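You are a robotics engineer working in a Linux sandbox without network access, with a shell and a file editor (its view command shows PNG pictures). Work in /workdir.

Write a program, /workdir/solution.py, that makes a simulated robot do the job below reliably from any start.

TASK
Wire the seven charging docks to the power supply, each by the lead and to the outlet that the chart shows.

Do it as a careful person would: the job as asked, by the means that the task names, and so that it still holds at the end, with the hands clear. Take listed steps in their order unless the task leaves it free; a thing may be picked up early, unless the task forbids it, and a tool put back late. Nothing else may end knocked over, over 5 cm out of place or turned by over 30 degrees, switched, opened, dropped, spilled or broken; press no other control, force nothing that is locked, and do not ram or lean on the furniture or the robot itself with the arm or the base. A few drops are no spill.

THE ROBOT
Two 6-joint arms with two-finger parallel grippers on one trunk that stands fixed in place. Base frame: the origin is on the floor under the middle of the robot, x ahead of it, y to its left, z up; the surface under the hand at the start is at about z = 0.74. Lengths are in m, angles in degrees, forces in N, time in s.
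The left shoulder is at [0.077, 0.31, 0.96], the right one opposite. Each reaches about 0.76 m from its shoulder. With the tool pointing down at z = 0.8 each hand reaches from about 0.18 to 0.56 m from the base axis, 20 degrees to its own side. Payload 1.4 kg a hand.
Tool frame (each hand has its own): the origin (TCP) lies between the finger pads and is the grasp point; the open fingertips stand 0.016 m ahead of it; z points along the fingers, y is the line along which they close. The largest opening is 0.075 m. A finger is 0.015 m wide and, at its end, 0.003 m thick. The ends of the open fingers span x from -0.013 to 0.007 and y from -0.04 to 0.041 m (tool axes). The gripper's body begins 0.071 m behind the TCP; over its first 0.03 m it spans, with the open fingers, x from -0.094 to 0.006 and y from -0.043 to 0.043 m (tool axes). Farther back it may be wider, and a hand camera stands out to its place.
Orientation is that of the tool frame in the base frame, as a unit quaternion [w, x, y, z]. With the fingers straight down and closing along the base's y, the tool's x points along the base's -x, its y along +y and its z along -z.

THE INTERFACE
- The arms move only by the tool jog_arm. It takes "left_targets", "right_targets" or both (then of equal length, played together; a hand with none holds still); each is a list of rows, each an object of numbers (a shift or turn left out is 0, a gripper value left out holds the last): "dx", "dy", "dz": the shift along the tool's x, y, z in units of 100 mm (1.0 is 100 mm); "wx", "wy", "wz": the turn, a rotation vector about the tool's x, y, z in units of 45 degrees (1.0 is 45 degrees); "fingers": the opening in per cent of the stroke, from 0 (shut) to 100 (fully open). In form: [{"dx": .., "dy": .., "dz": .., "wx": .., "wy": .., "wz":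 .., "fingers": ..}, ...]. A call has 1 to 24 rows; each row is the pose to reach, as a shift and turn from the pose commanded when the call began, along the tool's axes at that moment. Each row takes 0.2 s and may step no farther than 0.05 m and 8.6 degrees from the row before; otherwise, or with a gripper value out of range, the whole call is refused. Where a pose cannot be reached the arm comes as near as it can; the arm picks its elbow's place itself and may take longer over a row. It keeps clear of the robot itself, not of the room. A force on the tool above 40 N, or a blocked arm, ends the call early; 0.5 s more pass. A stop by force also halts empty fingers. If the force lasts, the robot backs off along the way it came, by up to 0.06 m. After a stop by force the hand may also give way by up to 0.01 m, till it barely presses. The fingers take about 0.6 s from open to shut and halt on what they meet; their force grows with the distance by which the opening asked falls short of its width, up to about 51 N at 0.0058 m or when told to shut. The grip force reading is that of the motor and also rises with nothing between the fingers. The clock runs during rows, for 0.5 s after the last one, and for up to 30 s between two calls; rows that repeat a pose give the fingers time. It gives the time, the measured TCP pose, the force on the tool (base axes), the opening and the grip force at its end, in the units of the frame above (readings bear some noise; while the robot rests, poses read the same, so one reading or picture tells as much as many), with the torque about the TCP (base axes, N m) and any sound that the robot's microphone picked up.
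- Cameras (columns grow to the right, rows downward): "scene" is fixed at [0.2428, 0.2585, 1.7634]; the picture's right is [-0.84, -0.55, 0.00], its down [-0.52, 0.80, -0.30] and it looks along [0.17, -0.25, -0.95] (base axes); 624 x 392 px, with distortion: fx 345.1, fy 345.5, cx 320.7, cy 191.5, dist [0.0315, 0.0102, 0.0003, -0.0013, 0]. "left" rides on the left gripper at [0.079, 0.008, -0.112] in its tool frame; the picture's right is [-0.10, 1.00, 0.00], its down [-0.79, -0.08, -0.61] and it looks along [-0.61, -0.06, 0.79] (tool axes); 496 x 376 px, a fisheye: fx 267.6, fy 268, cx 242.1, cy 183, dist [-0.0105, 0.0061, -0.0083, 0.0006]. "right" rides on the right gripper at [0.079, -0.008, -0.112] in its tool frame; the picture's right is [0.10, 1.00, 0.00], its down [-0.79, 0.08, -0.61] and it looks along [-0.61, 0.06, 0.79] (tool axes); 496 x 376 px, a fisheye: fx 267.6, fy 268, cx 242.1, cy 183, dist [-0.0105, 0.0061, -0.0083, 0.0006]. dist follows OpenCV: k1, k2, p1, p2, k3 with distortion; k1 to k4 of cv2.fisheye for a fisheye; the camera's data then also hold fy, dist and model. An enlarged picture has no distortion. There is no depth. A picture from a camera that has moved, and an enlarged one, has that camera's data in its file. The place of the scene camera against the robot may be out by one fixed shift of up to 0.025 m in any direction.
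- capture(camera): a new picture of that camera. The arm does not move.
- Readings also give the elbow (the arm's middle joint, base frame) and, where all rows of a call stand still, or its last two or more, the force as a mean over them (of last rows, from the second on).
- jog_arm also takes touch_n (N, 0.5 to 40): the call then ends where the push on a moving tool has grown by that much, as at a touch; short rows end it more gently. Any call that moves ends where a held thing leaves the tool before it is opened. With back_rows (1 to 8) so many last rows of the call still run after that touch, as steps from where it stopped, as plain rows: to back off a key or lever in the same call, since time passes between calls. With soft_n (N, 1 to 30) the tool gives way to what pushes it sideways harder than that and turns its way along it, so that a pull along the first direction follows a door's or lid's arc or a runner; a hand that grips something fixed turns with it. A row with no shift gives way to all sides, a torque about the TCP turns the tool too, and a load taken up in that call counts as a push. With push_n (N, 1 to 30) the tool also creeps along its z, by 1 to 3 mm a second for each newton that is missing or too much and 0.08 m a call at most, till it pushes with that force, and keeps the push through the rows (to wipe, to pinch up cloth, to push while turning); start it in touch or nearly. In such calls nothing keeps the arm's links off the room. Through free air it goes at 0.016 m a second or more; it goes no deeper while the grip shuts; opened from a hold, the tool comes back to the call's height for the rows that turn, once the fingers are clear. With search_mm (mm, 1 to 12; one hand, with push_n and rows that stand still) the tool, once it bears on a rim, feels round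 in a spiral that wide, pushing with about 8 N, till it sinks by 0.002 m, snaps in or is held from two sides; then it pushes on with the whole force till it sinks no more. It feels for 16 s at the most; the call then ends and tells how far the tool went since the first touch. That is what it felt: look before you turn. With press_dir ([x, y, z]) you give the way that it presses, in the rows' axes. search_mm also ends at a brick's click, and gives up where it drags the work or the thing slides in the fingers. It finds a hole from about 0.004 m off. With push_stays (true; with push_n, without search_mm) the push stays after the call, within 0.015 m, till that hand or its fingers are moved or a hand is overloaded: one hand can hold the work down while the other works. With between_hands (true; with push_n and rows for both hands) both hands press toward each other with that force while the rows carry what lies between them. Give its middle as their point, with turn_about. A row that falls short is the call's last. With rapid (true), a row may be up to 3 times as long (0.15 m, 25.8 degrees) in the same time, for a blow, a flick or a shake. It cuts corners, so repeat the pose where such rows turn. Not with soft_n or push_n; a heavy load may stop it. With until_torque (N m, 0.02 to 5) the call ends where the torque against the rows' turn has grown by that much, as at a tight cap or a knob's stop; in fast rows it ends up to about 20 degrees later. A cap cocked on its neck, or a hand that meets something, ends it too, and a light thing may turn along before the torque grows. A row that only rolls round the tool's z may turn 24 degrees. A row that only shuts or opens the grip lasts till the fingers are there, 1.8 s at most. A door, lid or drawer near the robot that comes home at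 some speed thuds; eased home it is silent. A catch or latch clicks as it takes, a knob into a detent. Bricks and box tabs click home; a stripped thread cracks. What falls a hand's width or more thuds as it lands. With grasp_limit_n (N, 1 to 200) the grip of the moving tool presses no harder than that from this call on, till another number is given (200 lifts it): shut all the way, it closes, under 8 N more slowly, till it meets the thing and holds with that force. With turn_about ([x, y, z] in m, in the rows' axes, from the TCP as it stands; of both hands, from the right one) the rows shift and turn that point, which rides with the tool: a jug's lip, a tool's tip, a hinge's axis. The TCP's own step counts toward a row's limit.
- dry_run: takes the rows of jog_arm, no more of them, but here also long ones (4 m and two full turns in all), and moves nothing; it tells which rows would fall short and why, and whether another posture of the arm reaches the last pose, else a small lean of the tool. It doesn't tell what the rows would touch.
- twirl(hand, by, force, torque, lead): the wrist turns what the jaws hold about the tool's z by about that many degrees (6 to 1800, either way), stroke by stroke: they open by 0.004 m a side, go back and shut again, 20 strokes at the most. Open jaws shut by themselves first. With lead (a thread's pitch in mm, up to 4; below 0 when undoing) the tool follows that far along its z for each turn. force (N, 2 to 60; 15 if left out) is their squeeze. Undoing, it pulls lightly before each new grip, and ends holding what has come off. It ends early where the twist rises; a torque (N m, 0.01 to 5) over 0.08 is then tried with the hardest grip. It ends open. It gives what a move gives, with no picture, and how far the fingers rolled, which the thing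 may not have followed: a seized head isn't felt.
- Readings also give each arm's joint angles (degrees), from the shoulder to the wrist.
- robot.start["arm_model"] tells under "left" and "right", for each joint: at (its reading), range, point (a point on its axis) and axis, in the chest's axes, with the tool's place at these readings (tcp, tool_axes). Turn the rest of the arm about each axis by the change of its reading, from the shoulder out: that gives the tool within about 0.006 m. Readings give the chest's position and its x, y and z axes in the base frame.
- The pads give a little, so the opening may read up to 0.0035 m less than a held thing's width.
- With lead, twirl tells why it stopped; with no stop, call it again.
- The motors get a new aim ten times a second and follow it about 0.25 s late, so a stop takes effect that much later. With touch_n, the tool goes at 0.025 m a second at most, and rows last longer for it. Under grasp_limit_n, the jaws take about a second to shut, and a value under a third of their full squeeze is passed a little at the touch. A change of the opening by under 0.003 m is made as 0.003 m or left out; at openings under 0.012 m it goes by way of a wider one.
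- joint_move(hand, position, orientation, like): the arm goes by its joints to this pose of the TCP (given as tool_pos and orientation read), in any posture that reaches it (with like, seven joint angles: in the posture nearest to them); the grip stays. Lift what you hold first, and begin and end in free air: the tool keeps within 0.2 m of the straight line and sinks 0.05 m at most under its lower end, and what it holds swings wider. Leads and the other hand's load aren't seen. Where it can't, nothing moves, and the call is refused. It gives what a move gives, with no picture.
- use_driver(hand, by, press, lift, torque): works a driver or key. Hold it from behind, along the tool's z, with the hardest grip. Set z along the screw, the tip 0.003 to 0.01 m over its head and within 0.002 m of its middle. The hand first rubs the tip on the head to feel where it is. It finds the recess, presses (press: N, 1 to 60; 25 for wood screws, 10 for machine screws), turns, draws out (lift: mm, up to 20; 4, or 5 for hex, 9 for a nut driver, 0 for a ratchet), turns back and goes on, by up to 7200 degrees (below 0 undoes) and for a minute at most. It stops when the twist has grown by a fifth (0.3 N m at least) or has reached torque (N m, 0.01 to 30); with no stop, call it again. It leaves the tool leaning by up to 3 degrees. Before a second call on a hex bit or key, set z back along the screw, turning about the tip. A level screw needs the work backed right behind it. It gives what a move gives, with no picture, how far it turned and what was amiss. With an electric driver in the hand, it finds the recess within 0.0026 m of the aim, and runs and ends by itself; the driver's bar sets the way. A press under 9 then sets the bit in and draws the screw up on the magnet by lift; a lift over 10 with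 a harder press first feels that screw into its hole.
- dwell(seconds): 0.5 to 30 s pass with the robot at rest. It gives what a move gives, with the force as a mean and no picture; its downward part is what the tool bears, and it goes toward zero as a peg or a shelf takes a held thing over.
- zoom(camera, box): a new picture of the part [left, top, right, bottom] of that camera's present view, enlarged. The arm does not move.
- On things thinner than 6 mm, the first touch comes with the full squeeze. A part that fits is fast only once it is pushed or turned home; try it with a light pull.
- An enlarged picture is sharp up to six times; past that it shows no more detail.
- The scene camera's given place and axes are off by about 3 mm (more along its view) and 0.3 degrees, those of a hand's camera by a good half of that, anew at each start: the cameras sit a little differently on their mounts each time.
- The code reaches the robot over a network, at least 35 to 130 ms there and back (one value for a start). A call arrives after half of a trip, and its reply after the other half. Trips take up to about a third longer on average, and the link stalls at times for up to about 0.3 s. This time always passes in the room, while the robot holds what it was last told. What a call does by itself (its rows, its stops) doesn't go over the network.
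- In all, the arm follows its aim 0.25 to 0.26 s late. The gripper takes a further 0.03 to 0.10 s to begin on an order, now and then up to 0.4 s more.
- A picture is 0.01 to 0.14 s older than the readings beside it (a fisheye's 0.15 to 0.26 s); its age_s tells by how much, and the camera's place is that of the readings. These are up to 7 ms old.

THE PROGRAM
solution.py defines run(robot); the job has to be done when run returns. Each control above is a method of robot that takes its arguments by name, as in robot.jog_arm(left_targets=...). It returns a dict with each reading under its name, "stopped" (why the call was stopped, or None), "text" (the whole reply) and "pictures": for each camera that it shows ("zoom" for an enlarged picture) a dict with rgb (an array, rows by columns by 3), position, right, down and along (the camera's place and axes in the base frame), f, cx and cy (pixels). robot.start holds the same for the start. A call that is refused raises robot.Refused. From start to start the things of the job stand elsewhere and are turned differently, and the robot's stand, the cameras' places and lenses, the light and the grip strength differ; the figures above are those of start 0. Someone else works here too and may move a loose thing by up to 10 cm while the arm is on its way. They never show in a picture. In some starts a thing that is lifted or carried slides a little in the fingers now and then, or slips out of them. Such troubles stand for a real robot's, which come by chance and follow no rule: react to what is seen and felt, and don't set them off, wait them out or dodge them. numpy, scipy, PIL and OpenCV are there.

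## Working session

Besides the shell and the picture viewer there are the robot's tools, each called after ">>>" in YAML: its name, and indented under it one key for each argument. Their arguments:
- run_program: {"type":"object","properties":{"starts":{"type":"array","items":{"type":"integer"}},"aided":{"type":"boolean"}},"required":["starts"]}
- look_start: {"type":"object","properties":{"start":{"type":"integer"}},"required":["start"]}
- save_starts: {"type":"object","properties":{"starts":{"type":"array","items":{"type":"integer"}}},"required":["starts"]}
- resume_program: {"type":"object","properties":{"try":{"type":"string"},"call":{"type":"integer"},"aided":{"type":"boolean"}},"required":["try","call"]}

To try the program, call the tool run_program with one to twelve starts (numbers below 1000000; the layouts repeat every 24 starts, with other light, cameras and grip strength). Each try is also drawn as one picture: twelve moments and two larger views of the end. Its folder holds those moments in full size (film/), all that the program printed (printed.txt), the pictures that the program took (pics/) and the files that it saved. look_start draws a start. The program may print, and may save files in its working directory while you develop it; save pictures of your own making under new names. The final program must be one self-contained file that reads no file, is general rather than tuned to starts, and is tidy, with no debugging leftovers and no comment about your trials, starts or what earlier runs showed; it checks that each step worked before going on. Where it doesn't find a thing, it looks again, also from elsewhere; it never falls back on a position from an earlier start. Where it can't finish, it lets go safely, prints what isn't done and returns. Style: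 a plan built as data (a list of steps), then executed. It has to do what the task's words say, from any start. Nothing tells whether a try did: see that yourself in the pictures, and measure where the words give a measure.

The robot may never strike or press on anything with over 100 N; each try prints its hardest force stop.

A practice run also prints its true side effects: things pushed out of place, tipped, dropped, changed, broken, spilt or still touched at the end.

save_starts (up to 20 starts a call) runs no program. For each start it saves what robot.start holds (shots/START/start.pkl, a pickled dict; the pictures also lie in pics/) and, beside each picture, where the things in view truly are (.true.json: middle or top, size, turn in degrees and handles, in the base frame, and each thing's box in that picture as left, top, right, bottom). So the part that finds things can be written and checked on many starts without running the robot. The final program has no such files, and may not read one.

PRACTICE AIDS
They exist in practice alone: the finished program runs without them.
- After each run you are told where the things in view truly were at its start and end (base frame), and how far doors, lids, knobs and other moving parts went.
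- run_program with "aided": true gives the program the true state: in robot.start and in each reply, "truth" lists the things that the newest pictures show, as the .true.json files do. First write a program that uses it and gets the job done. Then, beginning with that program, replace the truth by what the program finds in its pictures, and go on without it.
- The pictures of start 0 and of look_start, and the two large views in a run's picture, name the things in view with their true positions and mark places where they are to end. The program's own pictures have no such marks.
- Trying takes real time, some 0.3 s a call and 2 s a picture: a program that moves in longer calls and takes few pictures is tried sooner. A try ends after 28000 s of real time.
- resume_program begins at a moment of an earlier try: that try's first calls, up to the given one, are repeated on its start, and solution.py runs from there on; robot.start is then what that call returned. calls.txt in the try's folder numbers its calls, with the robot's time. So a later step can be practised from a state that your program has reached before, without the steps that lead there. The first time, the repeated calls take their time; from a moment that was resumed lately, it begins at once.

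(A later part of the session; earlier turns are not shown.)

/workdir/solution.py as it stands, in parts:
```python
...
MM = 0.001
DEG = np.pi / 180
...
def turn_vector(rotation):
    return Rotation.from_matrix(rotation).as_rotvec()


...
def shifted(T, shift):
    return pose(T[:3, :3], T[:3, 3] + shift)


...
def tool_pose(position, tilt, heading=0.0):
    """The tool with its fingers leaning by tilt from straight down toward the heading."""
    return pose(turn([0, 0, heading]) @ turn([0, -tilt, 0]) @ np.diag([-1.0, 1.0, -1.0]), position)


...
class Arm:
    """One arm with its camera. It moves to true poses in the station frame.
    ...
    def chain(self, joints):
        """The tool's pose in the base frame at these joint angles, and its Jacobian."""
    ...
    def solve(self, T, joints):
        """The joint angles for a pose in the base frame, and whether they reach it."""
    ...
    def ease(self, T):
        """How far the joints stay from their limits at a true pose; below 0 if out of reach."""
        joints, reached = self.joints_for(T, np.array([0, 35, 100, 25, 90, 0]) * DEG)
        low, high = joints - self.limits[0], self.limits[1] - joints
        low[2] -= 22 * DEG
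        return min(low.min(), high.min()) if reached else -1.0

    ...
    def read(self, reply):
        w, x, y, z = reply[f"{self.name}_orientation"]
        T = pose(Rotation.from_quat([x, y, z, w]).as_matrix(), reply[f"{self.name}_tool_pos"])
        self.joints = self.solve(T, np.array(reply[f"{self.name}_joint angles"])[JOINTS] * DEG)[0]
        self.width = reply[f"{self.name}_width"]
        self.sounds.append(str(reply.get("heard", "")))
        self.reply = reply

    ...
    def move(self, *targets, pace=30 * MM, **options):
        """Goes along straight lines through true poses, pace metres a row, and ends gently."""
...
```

View /workdir/v/a.png

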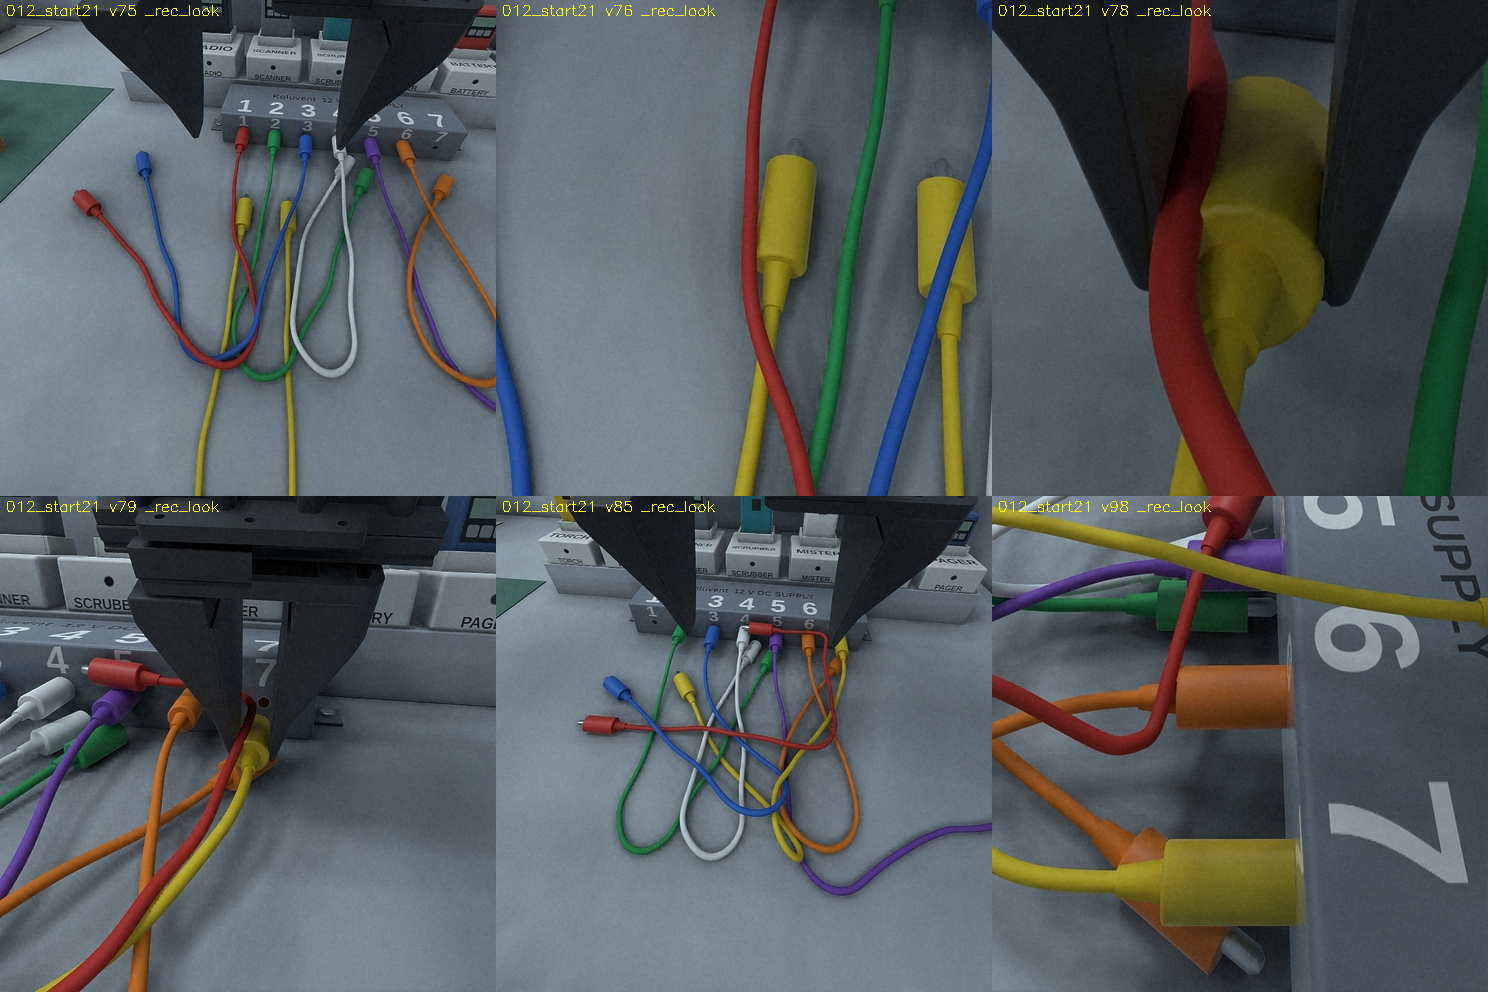

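```bash
cd /workdir; cat > dev/exp4.py <<'E'
def _run(robot):
    arm=Arm(robot,'right'); L=Arm(robot,'left')
    def rowfor(a,T):
        local=np.linalg.inv(a.command)@T
        v=np.r_[local[:3,3]/0.1,turn_vector(local[:3,:3])/(45*DEG)]
        return dict(zip(("dx","dy","dz","wx","wy","wz"),map(float,v)))
    def jm(a,T):
        x,y,z,w=Rotation.from_matrix(T[:3,:3]).as_quat()
        t0=a.reply['time_s']
        rep=robot.joint_move(hand=a.name,position=[float(v) for v in T[:3,3]],orientation=[float(w),float(x),float(y),float(z)],like=a.reply[a.name+'_joint angles'])
        q0=a.joints; a.read(rep); a.command=T
        print('jm',round(rep['time_s']-t0,2),(a.joints-q0)/DEG,'lag',(a.solve(T,a.joints)[0]-a.joints)/DEG, rep['text'].split('\n')[-1])
    L.move(tool_pose([0.30,0.36,1.0],0),pace=45*MM)
    arm.move(tool_pose([0.40,-0.12,0.86],30*DEG),pace=45*MM)
    for k in range(3): jm(arm,arm.chain(arm.joints)[0])
    for d in (1,-1,1,-1):
        arm.move(shifted(arm.tool,[0.02*d,0.02*d,0.01*d]),pace=10*MM)
        print('lag',(arm.solve(arm.command,arm.joints)[0]-arm.joints)/DEG)
    for k in range(4):
        arm.read(robot.dwell(seconds=0.5)); print('lag',(arm.solve(arm.command,arm.joints)[0]-arm.joints)/DEG)
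    out=[]
    for tilt in (10,30):
      for z in (0.76,0.87):
        for h in (-70,-35,0,35,70):
          for y in (0.15,0.05,-0.05,-0.15,-0.25):
            A=tool_pose([0.43,y,z],tilt*DEG,h*DEG)
            if arm.ease(A)<0: A=tool_pose([0.36,y,z],tilt*DEG,h*DEG)
            if arm.ease(A)<0: continue
            Ts=[tool_pose([x,y,z],tilt*DEG,h*DEG) for x in np.arange(A[0,3],0.17,-0.012)]
            rep=robot.dry_run(right_targets=[rowfor(arm,T) for T in Ts])
            out.append((tilt,z,h,y,Ts,rep['text']))
            if len(out)<4: print(rep.keys(),rep['text'])
    _pickle.dump(out,open('dry.pkl','wb'))
E
cat src/[a-z]_*.py dev/tail_rec.py dev/exp4.py > solution.py; python3 -m py_compile solution.py
```

```text
(no output)
```

>>> run_program:
  starts: [0]

```text
start 0: the program ran to its end; ended at 31 s after 96 calls; force stops 0; side effects: none; picture: runs/013_start0/film.png
truly, at the start (base frame, m): red lead middle [0.388, 0.211, 0.743]; red plug middle [0.491, 0.24, 0.747], turned 111.0 degrees; red plug middle [0.508, 0.196, 0.747], turned 111.0 degrees; blue lead middle [0.257, 0.156, 0.743]; blue plug middle [0.37, 0.186, 0.747], turned 94.0 degrees; blue plug middle [0.373, 0.141, 0.747], turned 94.0 degrees; yellow lead middle [0.337, 0.069, 0.743]; yellow plug middle [0.451, 0.094, 0.747], turned 91.0 degrees; yellow plug middle [0.452, 0.048, 0.747], turned 91.0 degrees; green lead middle [0.311, -0.025, 0.743]; green plug middle [0.423, 0.01, 0.747], turned 96.0 degrees; green plug middle [0.427, -0.036, 0.747], turned 96.0 degrees; white lead middle [0.291, -0.103, 0.743]; white plug middle [0.407, -0.091, 0.747], turned 84.0 degrees; white plug middle [0.403, -0.137, 0.747], turned 84.0 degrees; orange lead middle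 [0.329, -0.184, 0.743]
truly, at the end (base frame, m): red lead middle [0.388, 0.211, 0.743]; red plug middle [0.491, 0.24, 0.747], turned 111.0 degrees; red plug middle [0.508, 0.196, 0.747], turned 111.0 degrees; blue lead middle [0.257, 0.156, 0.743]; blue plug middle [0.37, 0.186, 0.747], turned 94.0 degrees; blue plug middle [0.373, 0.141, 0.747], turned 94.0 degrees; yellow lead middle [0.337, 0.069, 0.743]; yellow plug middle [0.451, 0.094, 0.747], turned 91.0 degrees; yellow plug middle [0.452, 0.048, 0.747], turned 91.0 degrees; green lead middle [0.311, -0.025, 0.743]; green plug middle [0.423, 0.01, 0.747], turned 96.0 degrees; green plug middle [0.427, -0.036, 0.747], turned 96.0 degrees; white lead middle [0.291, -0.103, 0.743]; white plug middle [0.407, -0.091, 0.747], turned 84.0 degrees; white plug middle [0.403, -0.137, 0.747], turned 84.0 degrees; orange lead middle [0.329, -0.184, 0.743]
jm 0.8 [-0.03 -0.04  0.02 -0.16  0.14  0.15] lag [ 0.03  0.04 -0.02  0.16 -0.14 -0.15] chest axes: [[1.0, 0.0, 0.0], [0.0, 1.0, 0.0], [0.0, 0.0, 1.0]]
jm 0.8 [-0.06  0.05 -0.11  0.14 -0.08 -0.03] lag [ 0.06 -0.06  0.11 -0.14  0.08  0.03] chest axes: [[1.0, 0.0, 0.0], [0.0, 1.0, 0.0], [0.0, 0.0, 1.0]]
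jm 0.9 [0. 0. 0. 0. 0. 0.] lag [0. 0. 0. 0. 0. 0.] chest axes: [[1.0, 0.0, 0.0], [0.0, 1.0, 0.0], [0.0, 0.0, 1.0]]
lag [ 0.48  0.9  -0.74  0.47  0.73  0.47]
lag [-0.5  -1.43  0.76 -0.75 -0.75 -1.03]
lag [ 0.37  1.25 -1.3   0.92  0.81  0.73]
lag [-0.15 -1.36  0.73 -0.81 -0.25 -0.48]
lag [-0.13 -1.32  0.58 -0.69 -0.24 -0.47]
lag [-0.11 -1.31  0.56 -0.68 -0.23 -0.45]
lag [-0.15 -1.35  0.62 -0.78 -0.37 -0.58]
lag [-0.16 -1.3   0.64 -0.85 -0.37 -0.59]
dict_keys(['stopped', 'text', 'right hand would fall short', 'pictures']) right hand would fall short: row 8, 9, 10, 11, 12, 13, 14, 15, 16, 17, 18, 19, 20, 21, 22 (row 8: joint 6 at its end (1 is at the shoulder); short by 0.014 m and 0.0 degrees; no clear posture reaches the last pose from here)
dict_keys(['stopped', 'text', 'right hand would fall short', 'pictures']) right hand would fall short: row 15, 16, 17, 18, 19, 20, 21, 22 (row 15: joint 6 at its end (1 is at the shoulder); short by 0.008 m and 0.0 degrees; no clear posture reaches the last pose from here)
dict_keys(['stopped', 'text', 'right hand would fall short', 'pictures']) right hand would fall short: row 19, 20, 21, 22 (row 19: the arm would meet the robot's body; short by 0.015 m and 0.0 degrees; no clear posture reaches the last pose from here)
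real time 29 in calls 28
```

```bash
cd /workdir; ls; wc -l src/*.py dev/*.py; cat dev/build.sh; cat src/a_base.py
```

```text
__pycache__
dev
pics
runs
shots
solution.py
src
start0
v
  139 src/a_base.py
  123 src/b_station.py
  183 src/c_plugs.py
  251 src/d_arm.py
   77 src/e_cell.py
  355 src/f_job.py
   47 dev/exp1.py
   66 dev/exp2.py
   79 dev/exp3.py
   33 dev/exp4.py
   32 dev/holes0.py
   61 dev/lib0.py
   16 dev/mont.py
   27 dev/off.py
   33 dev/t1.py
   10 dev/t10.py
   15 dev/t11.py
   11 dev/t12.py
   12 dev/t13.py
   25 dev/t14.py
   15 dev/t15.py
   19 dev/t16.py
   11 dev/t17.py
   18 dev/t2.py
   23 dev/t3.py
   19 dev/t4.py
   13 dev/t5.py
   25 dev/t6.py
   22 dev/t7.py
   16 dev/t8.py
   14 dev/t9.py
   41 dev/tail_rec.py
    7 dev/vw.py
 1838 total
#!/bin/bash
cd /workdir
cat src/[a-z]_*.py dev/tail_rec.py > solution.py
echo "MODE='${1:-A}'" >> solution.py
python3 -m py_compile solution.py
"""Wire seven charging docks to the power supply as the chart shows.

All geometry is in the station frame: its origin is the mouth of outlet 4, x points into the
sockets, y to the left and z up. The hand cameras place themselves in that frame by the sockets
and the print round them, so the errors of the arm's own readings drop out.
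"""
import itertools

import cv2
import numpy as np
from scipy import ndimage
from scipy.optimize import least_squares
from scipy.spatial.transform import Rotation

MM = 0.001
DEG = np.pi / 180

# The docks from left to right, and the chart: outlet, lead, dock.
DOCKS = ("torch", "radio", "scanner", "scrubber", "mister", "battery", "pager")
CHART = ((1, "red", "radio"), (2, "green", "torch"), (3, "blue", "scrubber"),
         (4, "white", "scanner"), (5, "purple", "battery"), (6, "orange", "pager"),
         (7, "yellow", "mister"))

# Sizes of the station.
TABLE = -25 * MM
DOCK_FACE, DOCK_LEVEL = 75 * MM, 55 * MM
SOCKETS = {f"outlet {k + 1}": np.array([0, (3 - k) * 40 * MM, 0]) for k in range(7)}
SOCKETS.update({f"{name} dock": np.array([DOCK_FACE, (3 - k) * 90 * MM, DOCK_LEVEL])
                for k, name in enumerate(DOCKS)})
HOLES = np.array(list(SOCKETS.values()))


def on_station(spots, margin=0.0):
    """Whether spots of the table lie under or behind the supply or the docks' riser."""
    x, y = spots[..., 0] + margin, np.abs(spots[..., 1]) - margin
    return ((x > 0) & (y < 150 * MM)) | (x > 70 * MM)


class Trouble(Exception):
    """A step did not work out; the text says why."""


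# ---------------------------------------------------------------------------------- geometry

def pose(rotation=np.eye(3), position=(0, 0, 0)):
    T = np.eye(4)
    T[:3, :3], T[:3, 3] = rotation, position
    return T


def turn(vector):
    return cv2.Rodrigues(np.asarray(vector, float))[0]


def turn_vector(rotation):
    return Rotation.from_matrix(rotation).as_rotvec()


def squared_up(matrix):
    u, _, v = np.linalg.svd(matrix)
    return u @ v


def unit(vector):
    return vector / np.linalg.norm(vector, axis=-1, keepdims=True)


def apply(T, points):
    return np.asarray(points) @ T[:3, :3].T + T[:3, 3]


def nudged(T, step):
    """T shifted by step[:3] and turned about its own origin by step[3:], in outer axes."""
    return pose(turn(step[3:]) @ T[:3, :3], T[:3, 3] + step[:3])


def shifted(T, shift):
    return pose(T[:3, :3], T[:3, 3] + shift)


def difference(A, B):
    """The step that nudges B to A."""
    return np.r_[A[:3, 3] - B[:3, 3], turn_vector(A[:3, :3] @ B[:3, :3].T)]


def tool_pose(position, tilt, heading=0.0):
    """The tool with its fingers leaning by tilt from straight down toward the heading."""
    return pose(turn([0, 0, heading]) @ turn([0, -tilt, 0]) @ np.diag([-1.0, 1.0, -1.0]), position)


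def camera_pose(picture):
    axes = np.array([picture["right"], picture["down"], picture["along"]], float).T
    return pose(squared_up(axes), picture["position"])


class View:
    """An enlarged picture and the pose of its camera."""

    def __init__(self, picture, camera):
        self.rgb = picture["rgb"].astype(np.float32)
        self.grey = np.log(self.rgb.mean(axis=2) + 4)
        self.focal = float(picture["f"])
        self.centre = np.array([picture["cx"], picture["cy"]], float)
        self.camera = camera
        self.placed = False

    def local(self, points):
        return (np.asarray(points) - self.camera[:3, 3]) @ self.camera[:3, :3]

    def project(self, points):
        local = self.local(points)
        return local[..., :2] / np.maximum(local[..., 2:], 1e-3) * self.focal + self.centre

    def rays(self, pixels):
        flat = (np.asarray(pixels) - self.centre) / self.focal
        return np.concatenate([flat, np.ones_like(flat[..., :1])], axis=-1) @ self.camera[:3, :3].T

    def on_plane(self, pixels, axis, level):
        rays, eye = self.rays(pixels), self.camera[:3, 3]
        return eye + rays * (level - eye[axis]) / rays[..., axis:axis + 1]

    def inside(self, pixels, margin=0):
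        size = np.array(self.grey.shape[::-1]) - 1
        return np.all((pixels >= margin) & (pixels <= size - margin), axis=-1)


def sample(image, pixels):
    """The image's values at pixels of any shape [..., 2]."""
    grid = np.asarray(pixels, np.float32)
    flat = grid.reshape(-1, grid.shape[-2], 2)
    values = cv2.remap(image, flat, None, cv2.INTER_LINEAR, borderMode=cv2.BORDER_REPLICATE)
    return values.reshape(grid.shape[:-1] + image.shape[2:])


def peak_offset(before, at, after):
    """Where a parabola through three values round a peak has its top."""
    return np.clip(0.5 * (before - after) / np.minimum(before - 2 * at + after, -1e-9), -1, 1)
```

```bash
cd /workdir; cat src/b_station.py src/c_plugs.py
```

```text
# ------------------------------------------------------------------------ seeing the station

def find_holes(view):
    """The middles of the dark round spots in a picture, in pixels."""
    grey = cv2.GaussianBlur(view.grey, (0, 0), 0.7)
    radii = view.focal * 3 * MM / np.geomspace(0.45, 0.12, 7)
    layers = []
    for radius in radii:
        soft = cv2.GaussianBlur(grey, (0, 0), radius / np.sqrt(2))
        xx, yy, xy = (cv2.Sobel(soft, cv2.CV_32F, *order) for order in ((2, 0), (0, 2), (1, 1)))
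        layers.append(radius ** 2 / 16 * (xx + yy - np.sqrt((xx - yy) ** 2 + 4 * xy ** 2)))
    layers = np.array(layers)
    peaks = (layers == ndimage.maximum_filter(layers, size=(3, 5, 5))) & (layers > 0.04)
    angles = np.linspace(0, 2 * np.pi, 24, endpoint=False)
    fan = np.c_[np.cos(angles), np.sin(angles)][:, None] * np.linspace(0, 1.8, 19)[:, None]
    holes = []
    for layer, row, column in zip(*np.nonzero(peaks)):
        middle, radius = np.array([column, row], float), radii[layer]
        if not view.inside(middle, 1.8 * radius):
            continue
        for _ in range(4):
            profile = sample(grey, middle + radius * fan)
            floor, rim = profile[:, :3].mean(), profile[:, 10:].max(axis=1)
            dark = np.clip(((floor + np.median(rim)) / 2 - profile) / 0.05 + 0.5, 0, 1)
            reach = np.minimum.accumulate(dark, axis=1).sum(axis=1) / 10
            middle = middle + 2 * radius * (reach[:, None] * fan[:, 10]).mean(axis=0)
        waves = np.abs(np.fft.rfft(reach)) / max(reach.sum(), 1e-6)
        if rim.min() - floor > 0.15 and waves[2] < 0.2 and np.linalg.norm(waves[3:]) < 0.04:
            if all(np.hypot(*(other - middle)) > 3 for other in holes):
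                holes.append(middle)
    return np.array(holes).reshape(-1, 2)


def find_socket(view, middle, reach=6 * MM):
    """The pixel of a socket that is expected near a point, even if half hidden; else None."""
    grain = 0.15 * MM
    steps = np.arange(-reach - 4 * MM, reach + 4 * MM, grain)
    face = middle + np.stack(np.broadcast_arrays(0, steps, steps[:, None]), axis=-1)
    patch = cv2.GaussianBlur(sample(view.grey, view.project(face)), (0, 0), 1.5)
    slopes = [cv2.Sobel(patch, cv2.CV_32F, *order) / 8 for order in ((1, 0), (0, 1))]
    size = np.hypot(*slopes)
    count, votes = len(steps), 0
    for angle in np.arange(0, 360, 7.5) * DEG:
        outward = np.array([np.cos(angle), np.sin(angle)])
        radial = np.maximum(slopes[0] * outward[0] + slopes[1] * outward[1], 0)
        vote = (radial / (size + 1e-6)) ** 6 * size / (size + 0.04)
        shift = np.c_[np.eye(2), -outward * 3 * MM / grain]
        votes = votes + cv2.warpAffine(vote.astype(np.float32), shift, (count, count)) / 48
    votes[np.hypot(steps, steps[:, None]) > reach] = 0
    row, column = np.unravel_index(votes.argmax(), votes.shape)
    view.vote = votes.max()
    if votes.max() < 0.3:
        return None
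    top = np.maximum(votes[row - 4:row + 5, column - 4:column + 5] - 0.8 * votes.max(), 0)
    return view.project(np.tensordot(top / top.sum(), face[row - 4:row + 5, column - 4:column + 5]))


def fit_camera(view, points, pixels, prior, slack, noise=0.3):
    """Moves the view's camera till points fall on their pixels, within slack of the prior.

    Returns each point's remaining error in pixels and the information matrix of the fit.
    """
    stiffness = np.diag(1 / np.square(slack))
    for lap in range(8):
        local, axes = view.local(points), view.camera[:3, :3]
        error = pixels - view.project(points)
        slope = np.zeros((len(points), 2, 3))
        slope[:, 0, 0] = slope[:, 1, 1] = 1
        slope[:, :, 2] = -local[:, :2] / local[:, 2:]
        slope = slope @ axes.T * (view.focal / local[:, 2, None, None])
        lever = (points - view.camera[:3, 3])[:, None]
        slope = np.concatenate([-slope, np.cross(slope, lever)], axis=2)
        size = np.linalg.norm(error, axis=1)
        weight = 1 / noise ** 2 / (1 + (size / max(2 * noise, 1.5 * np.median(size))) ** 4)
        seen = np.einsum("n,nij,nik->jk", weight, slope, slope)
        pull = np.einsum("n,nij,ni->j", weight, slope, error)
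        pull += stiffness @ difference(prior, view.camera)
        view.camera = nudged(view.camera, np.linalg.solve(seen + stiffness, pull))
    return np.linalg.norm(pixels - view.project(points), axis=1), seen


def pair_up(view, holes, tolerance):
    """The sockets that a hole lies near in the picture, and those holes."""
    if len(holes) == 0:
        return np.zeros(0, int), holes
    gaps = np.linalg.norm(view.project(HOLES)[:, None] - holes, axis=2)
    near = gaps.min(axis=1) < tolerance
    return np.flatnonzero(near), holes[gaps.argmin(axis=1)[near]]


def recognise_station(view):
    """Places a view by the pattern of the sockets, knowing only roughly how it is turned."""
    holes, prior = find_holes(view), view.camera
    slack = np.r_[[1.0] * 3, [5 * DEG] * 3]
    rays = view.rays(holes)
    flat = rays / rays[:, :1]
    options = []
    for a, b in np.ndindex(len(holes), len(holes)):
        step = flat[a] - flat[b]
        if step[1] < 0.1 or step[1] > 0.32 or abs(step[2]) > 0.3 * step[1]:
            continue
        for k in range(6):
            view.camera = pose(prior[:3, :3], HOLES[k] - flat[a] * 40 * MM / step[1])
            which, pixels = [k, k + 1], holes[[a, b]]
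            for tolerance in (0.04, 0.02, 0.01, 0.003):
                fit_camera(view, HOLES[which], pixels, prior, slack)
                which, pixels = pair_up(view, holes, tolerance * view.focal)
                if len(which) < 3:
                    break
            else:
                if np.sum(which >= 7) >= 1 and np.sum(which < 7) >= 3:
                    options.append((len(which), view.camera, which, pixels))
    view.camera = prior
    if not options:
        return None
    count, camera, which, pixels = max(options, key=lambda option: option[0])
    rivals = [n for n, other, _, _ in options if abs(other[1, 3] - camera[1, 3]) > 20 * MM]
    if count < max([6] + [n + 1 for n in rivals]):
        return None
    view.camera, view.placed = camera, True
    return fit_camera(view, HOLES[which], pixels, prior, slack)


# -------------------------------------------------------------------------- seeing the plugs

# A plug's frame lies in the middle of its body, with x toward the barrel.
RADIUS, HALF = 7.5 * MM, 14.55 * MM
TIP = np.array([24 * MM, 0, 0])
HUES = {"red": 0, "orange": 23, "yellow": 50, "green": 138, "blue": 220, "purple": 275}
COLOURS = tuple(colour for _, colour, _ in CHART)


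def plug_pose(x, y, z, heading, pitch=0.0):
    return pose(turn([0, 0, heading]) @ turn([0, -pitch, 0]), [x, y, z])


def heading_of(T):
    return np.arctan2(T[1, 0], T[0, 0])


def pitch_of(T):
    return np.arcsin(np.clip(T[2, 0], -1, 1))


def table_brightness(view, light, plain):
    """How bright the bare table would be at each pixel."""
    step = 6
    rows, columns = np.mgrid[:light.shape[0]:step, :light.shape[1]:step]
    pixels = np.stack([columns, rows], axis=-1)
    spots = view.on_plane(pixels, 2, TABLE)
    bare = plain[::step, ::step] & (view.rays(pixels)[..., 2] < -0.1) & ~on_station(spots)
    values = light[::step, ::step]
    if bare.sum() < 50:
        return np.full_like(light, np.median(light))
    ground = np.full_like(values, np.percentile(values[bare], 65))
    for blur, low, high in ((14, 0.55, 1.35), (8, 0.75, 1.2), (6, 0.85, 1.12)):
        weight = (bare & (values > low * ground) & (values < high * ground)).astype(np.float32)
        total, count = (cv2.GaussianBlur(image, (0, 0), blur) for image in (values * weight, weight))
        ground = (total + 0.02 * ground) / (count + 0.02)
    return cv2.resize(ground, light.shape[::-1])


def colour_layers(view):
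    """For each lead, an image that falls off at the lead's edge, and a mask of its colour."""
    if not hasattr(view, "layers"):
        rgb = cv2.GaussianBlur(view.rgb, (0, 0), 0.8)
        top = rgb.max(axis=2)
        plain = (top - rgb.min(axis=2) < 0.3 * top) & (top > 60)
        cast = np.median(rgb[plain], axis=0) if plain.sum() > 500 else np.ones(3)
        rgb = (rgb * cast.mean() / cast).astype(np.float32)
        hue, saturation, value = cv2.split(cv2.cvtColor(rgb, cv2.COLOR_RGB2HSV))
        off = np.abs((hue - np.array(list(HUES.values()))[:, None, None] + 180) % 360 - 180)
        chroma = saturation * value
        vivid = (saturation > 0.3) & (chroma > 15)
        view.layers = {}
        for k, colour in enumerate(HUES):
            own = (off.argmin(axis=0) == k) & (off[k] < 35)
            softened = cv2.GaussianBlur(own.astype(np.float32), (0, 0), 0.7)
            view.layers[colour] = (chroma * np.minimum(1, 2 * softened), own & vivid)
        light = rgb.min(axis=2)
        ground = table_brightness(view, light, saturation < 0.2)
        view.layers["white"] = (light, (light > 1.14 * ground + 2) & (saturation < 0.2))
    return view.layers


def outline(view, plug):
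    """Points on the outline of a plug's body, in the plug's frame, with their picture normals."""
    eye = apply(np.linalg.inv(plug), view.camera[:3, 3])
    facing = np.arctan2(eye[2], eye[1])
    spread = np.arccos(min(1.0, RADIUS / np.hypot(eye[1], eye[2])))
    points, tangents = [], []
    for angle in (facing - spread, facing + spread):
        for x in np.linspace(-HALF + 2 * MM, HALF - 2 * MM, 14):
            points.append([x, RADIUS * np.cos(angle), RADIUS * np.sin(angle)])
            tangents.append([1, 0, 0])
    for end in (-1, 1):
        far_rim = end * eye[0] > HALF
        middle, span = (facing + np.pi, np.pi - spread) if far_rim else (facing, spread)
        rim = RADIUS - 0.15 * MM
        for angle in middle + span * np.linspace(-0.85, 0.85, 16):
            points.append([end * (HALF - 0.5 * MM), rim * np.cos(angle), rim * np.sin(angle)])
            tangents.append([0, -np.sin(angle), np.cos(angle)])
    points, tangents = np.array(points), np.array(tangents)
    pixels = view.project(apply(plug, points))
    along = unit(view.project(apply(plug, points + 0.1 * MM * tangents)) - pixels)
    normals = np.c_[along[:, 1], -along[:, 0]]
    outward = np.sum(normals * (pixels - view.project(plug[:3, 3])), axis=1)
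    normals *= np.sign(outward)[:, None]

    # Where the strain relief leaves the body there is no edge to see.
    root, tail = view.project(apply(plug, [[-HALF, 0, 0], [-HALF - 25 * MM, 0, 0]]))
    share = np.clip((pixels - root) @ (tail - root) / np.sum((tail - root) ** 2), 0, 1)
    gap = np.linalg.norm(pixels - root - share[:, None] * (tail - root), axis=1)
    free = gap > 4.2 * MM * view.focal / view.local(plug[:3, 3])[2]
    return points[free], normals[free]


def fit_plug(view, colour, prior, slack, reach=4 * MM):
    """Fits a plug's outline to the picture's edges, within slack (plug axes) of the prior.

    Returns the pose and the share of the outline that lies on an edge.
    """
    layer, plug, slack = colour_layers(view)[colour][0], prior, np.asarray(slack)
    step, agreement = np.zeros(6), 0.0

    def moved(step):
        return prior @ pose(turn(step[3:]), step[:3])

    for window in reach * np.array([1, 0.7, 0.45, 0.3, 0.2]) + 0.4 * MM:
        points, normals = outline(view, plug)
        pixels, scale = view.project(apply(plug, points)), view.focal / view.local(plug[:3, 3])[2]
        if not (scale > 0 and view.inside(pixels, 2).mean() > 0.7):
            return prior, 0.0
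        offsets = np.arange(-np.ceil(window * scale) - 2, np.ceil(window * scale) + 2.1, 0.5)
        profile = sample(layer, pixels[:, None] + normals[:, None] * offsets[:, None])
        fall = -ndimage.gaussian_filter1d(profile, max(1.5, 0.25 * MM * scale), axis=1, order=1)
        favoured = fall * np.exp(-0.5 * (offsets / (window * scale)) ** 2)
        each, at = np.arange(len(points)), 1 + favoured[:, 1:-1].argmax(axis=1)
        strength = fall[each, at]
        edge = offsets[at] + 0.5 * peak_offset(fall[each, at - 1], strength, fall[each, at + 1])
        trust = np.clip(strength / max(0.5 * np.percentile(strength, 75), 1.0), 0, 1)
        trust *= view.inside(pixels, 2)
        found = pixels + normals * edge[:, None]

        def misses(step):
            return np.sum((view.project(apply(moved(step), points)) - found) * normals, axis=1)

        noise = max(0.5, 0.15 * window * scale)
        for _ in range(4):
            miss = misses(step)
            slope = np.array([misses(step + 1e-5 * e) - miss for e in np.eye(6)]).T / 1e-5
            weight = trust ** 2 / noise ** 2 / (1 + (miss / noise) ** 2) / 4
            normal = slope.T @ (slope * weight[:, None]) + np.diag(slack ** -2.0)
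            step = step - np.linalg.solve(normal, slope.T @ (weight * miss) + step / slack ** 2)
        plug = moved(step)
        agreement = np.mean((np.abs(misses(step)) < max(1.0, 0.4 * MM * scale)) & (trust > 0.4))
    return plug, agreement


def likeness(view, mask, plugs):
    """How well each of several plug poses explains a colour mask: about 1 at best."""
    plugs = np.asarray(plugs)
    axis, middle = plugs[:, None, :3, 0], plugs[:, None, :3, 3]
    sight = unit(middle - view.camera[:3, 3])
    across = unit(np.cross(axis, sight))
    overhang = RADIUS * np.abs(np.sum(axis * sight, -1)) / np.linalg.norm(np.cross(axis, sight), axis=-1)

    def share(xs, ys, beyond=0):
        x, y = (grid.ravel() * MM for grid in np.meshgrid(xs, ys))
        x = x + beyond * overhang
        return sample(mask, view.project(middle + axis * x[..., None] + across * y[:, None])).mean(axis=1)

    body = share([-12, -6, 0, 6, 12], [-5, 0, 5])
    flanks = share([-10, -3, 3, 10], [-10, 10])
    nose = share([17, 21], [-3, 0, 3], 1)
    tail = share([-17, -20, -23], [0], -1)
    shoulders = share([-18, -22], [-6.5, 6.5], -1)
    return 0.8 * body + 0.2 * tail - 0.6 * flanks - 0.4 * nose - 0.3 * shoulders


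def find_plugs(view, colour, area):
    """The plugs of one colour that lie in an area (x0, x1, y0, y1): (pose, agreement) each."""
    level = TABLE + RADIUS
    xs, ys = np.arange(area[0], area[1], MM), np.arange(area[2], area[3], MM)
    ground = np.stack(np.broadcast_arrays(xs[:, None], ys, level), axis=-1)
    pixels = view.project(ground)
    mask = colour_layers(view)[colour][1].astype(np.float32)
    flat = (sample(mask, pixels) > 0.5) & view.inside(pixels)
    depth = cv2.GaussianBlur(ndimage.distance_transform_edt(flat).astype(np.float32), (0, 0), 1.5)
    peaks = (depth == ndimage.maximum_filter(depth, size=11)) & (depth > 3.3) & (depth < 14)
    slack = np.r_[10 * MM, 10 * MM, 2.5 * MM, 1e-6, 6 * DEG, 20 * DEG]
    plugs = []
    for x, y, _ in ground[peaks][np.argsort(-depth[peaks])][:8]:
        if any(np.hypot(*(plug[:2, 3] - (x, y))) < 12 * MM for plug, _ in plugs):
            continue
        trials = np.array([shifted(plug, plug[:3, 0] * along + plug[:3, 1] * aside)
                           for plug in (plug_pose(x, y, level, h * DEG) for h in range(0, 360, 10))
                           for along in np.arange(-12, 13, 3) * MM for aside in (-2 * MM, 0, 2 * MM)])
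        scores = likeness(view, mask, trials)
        if scores.max() > 0.5:
            plug, agreement = fit_plug(view, colour, trials[scores.argmax()], slack, 3 * MM)
            if agreement > 0.5 and all(np.linalg.norm(plug[:3, 3] - p[:3, 3]) > 11 * MM for p, _ in plugs):
                plugs.append((plug, agreement))
    return plugs
```

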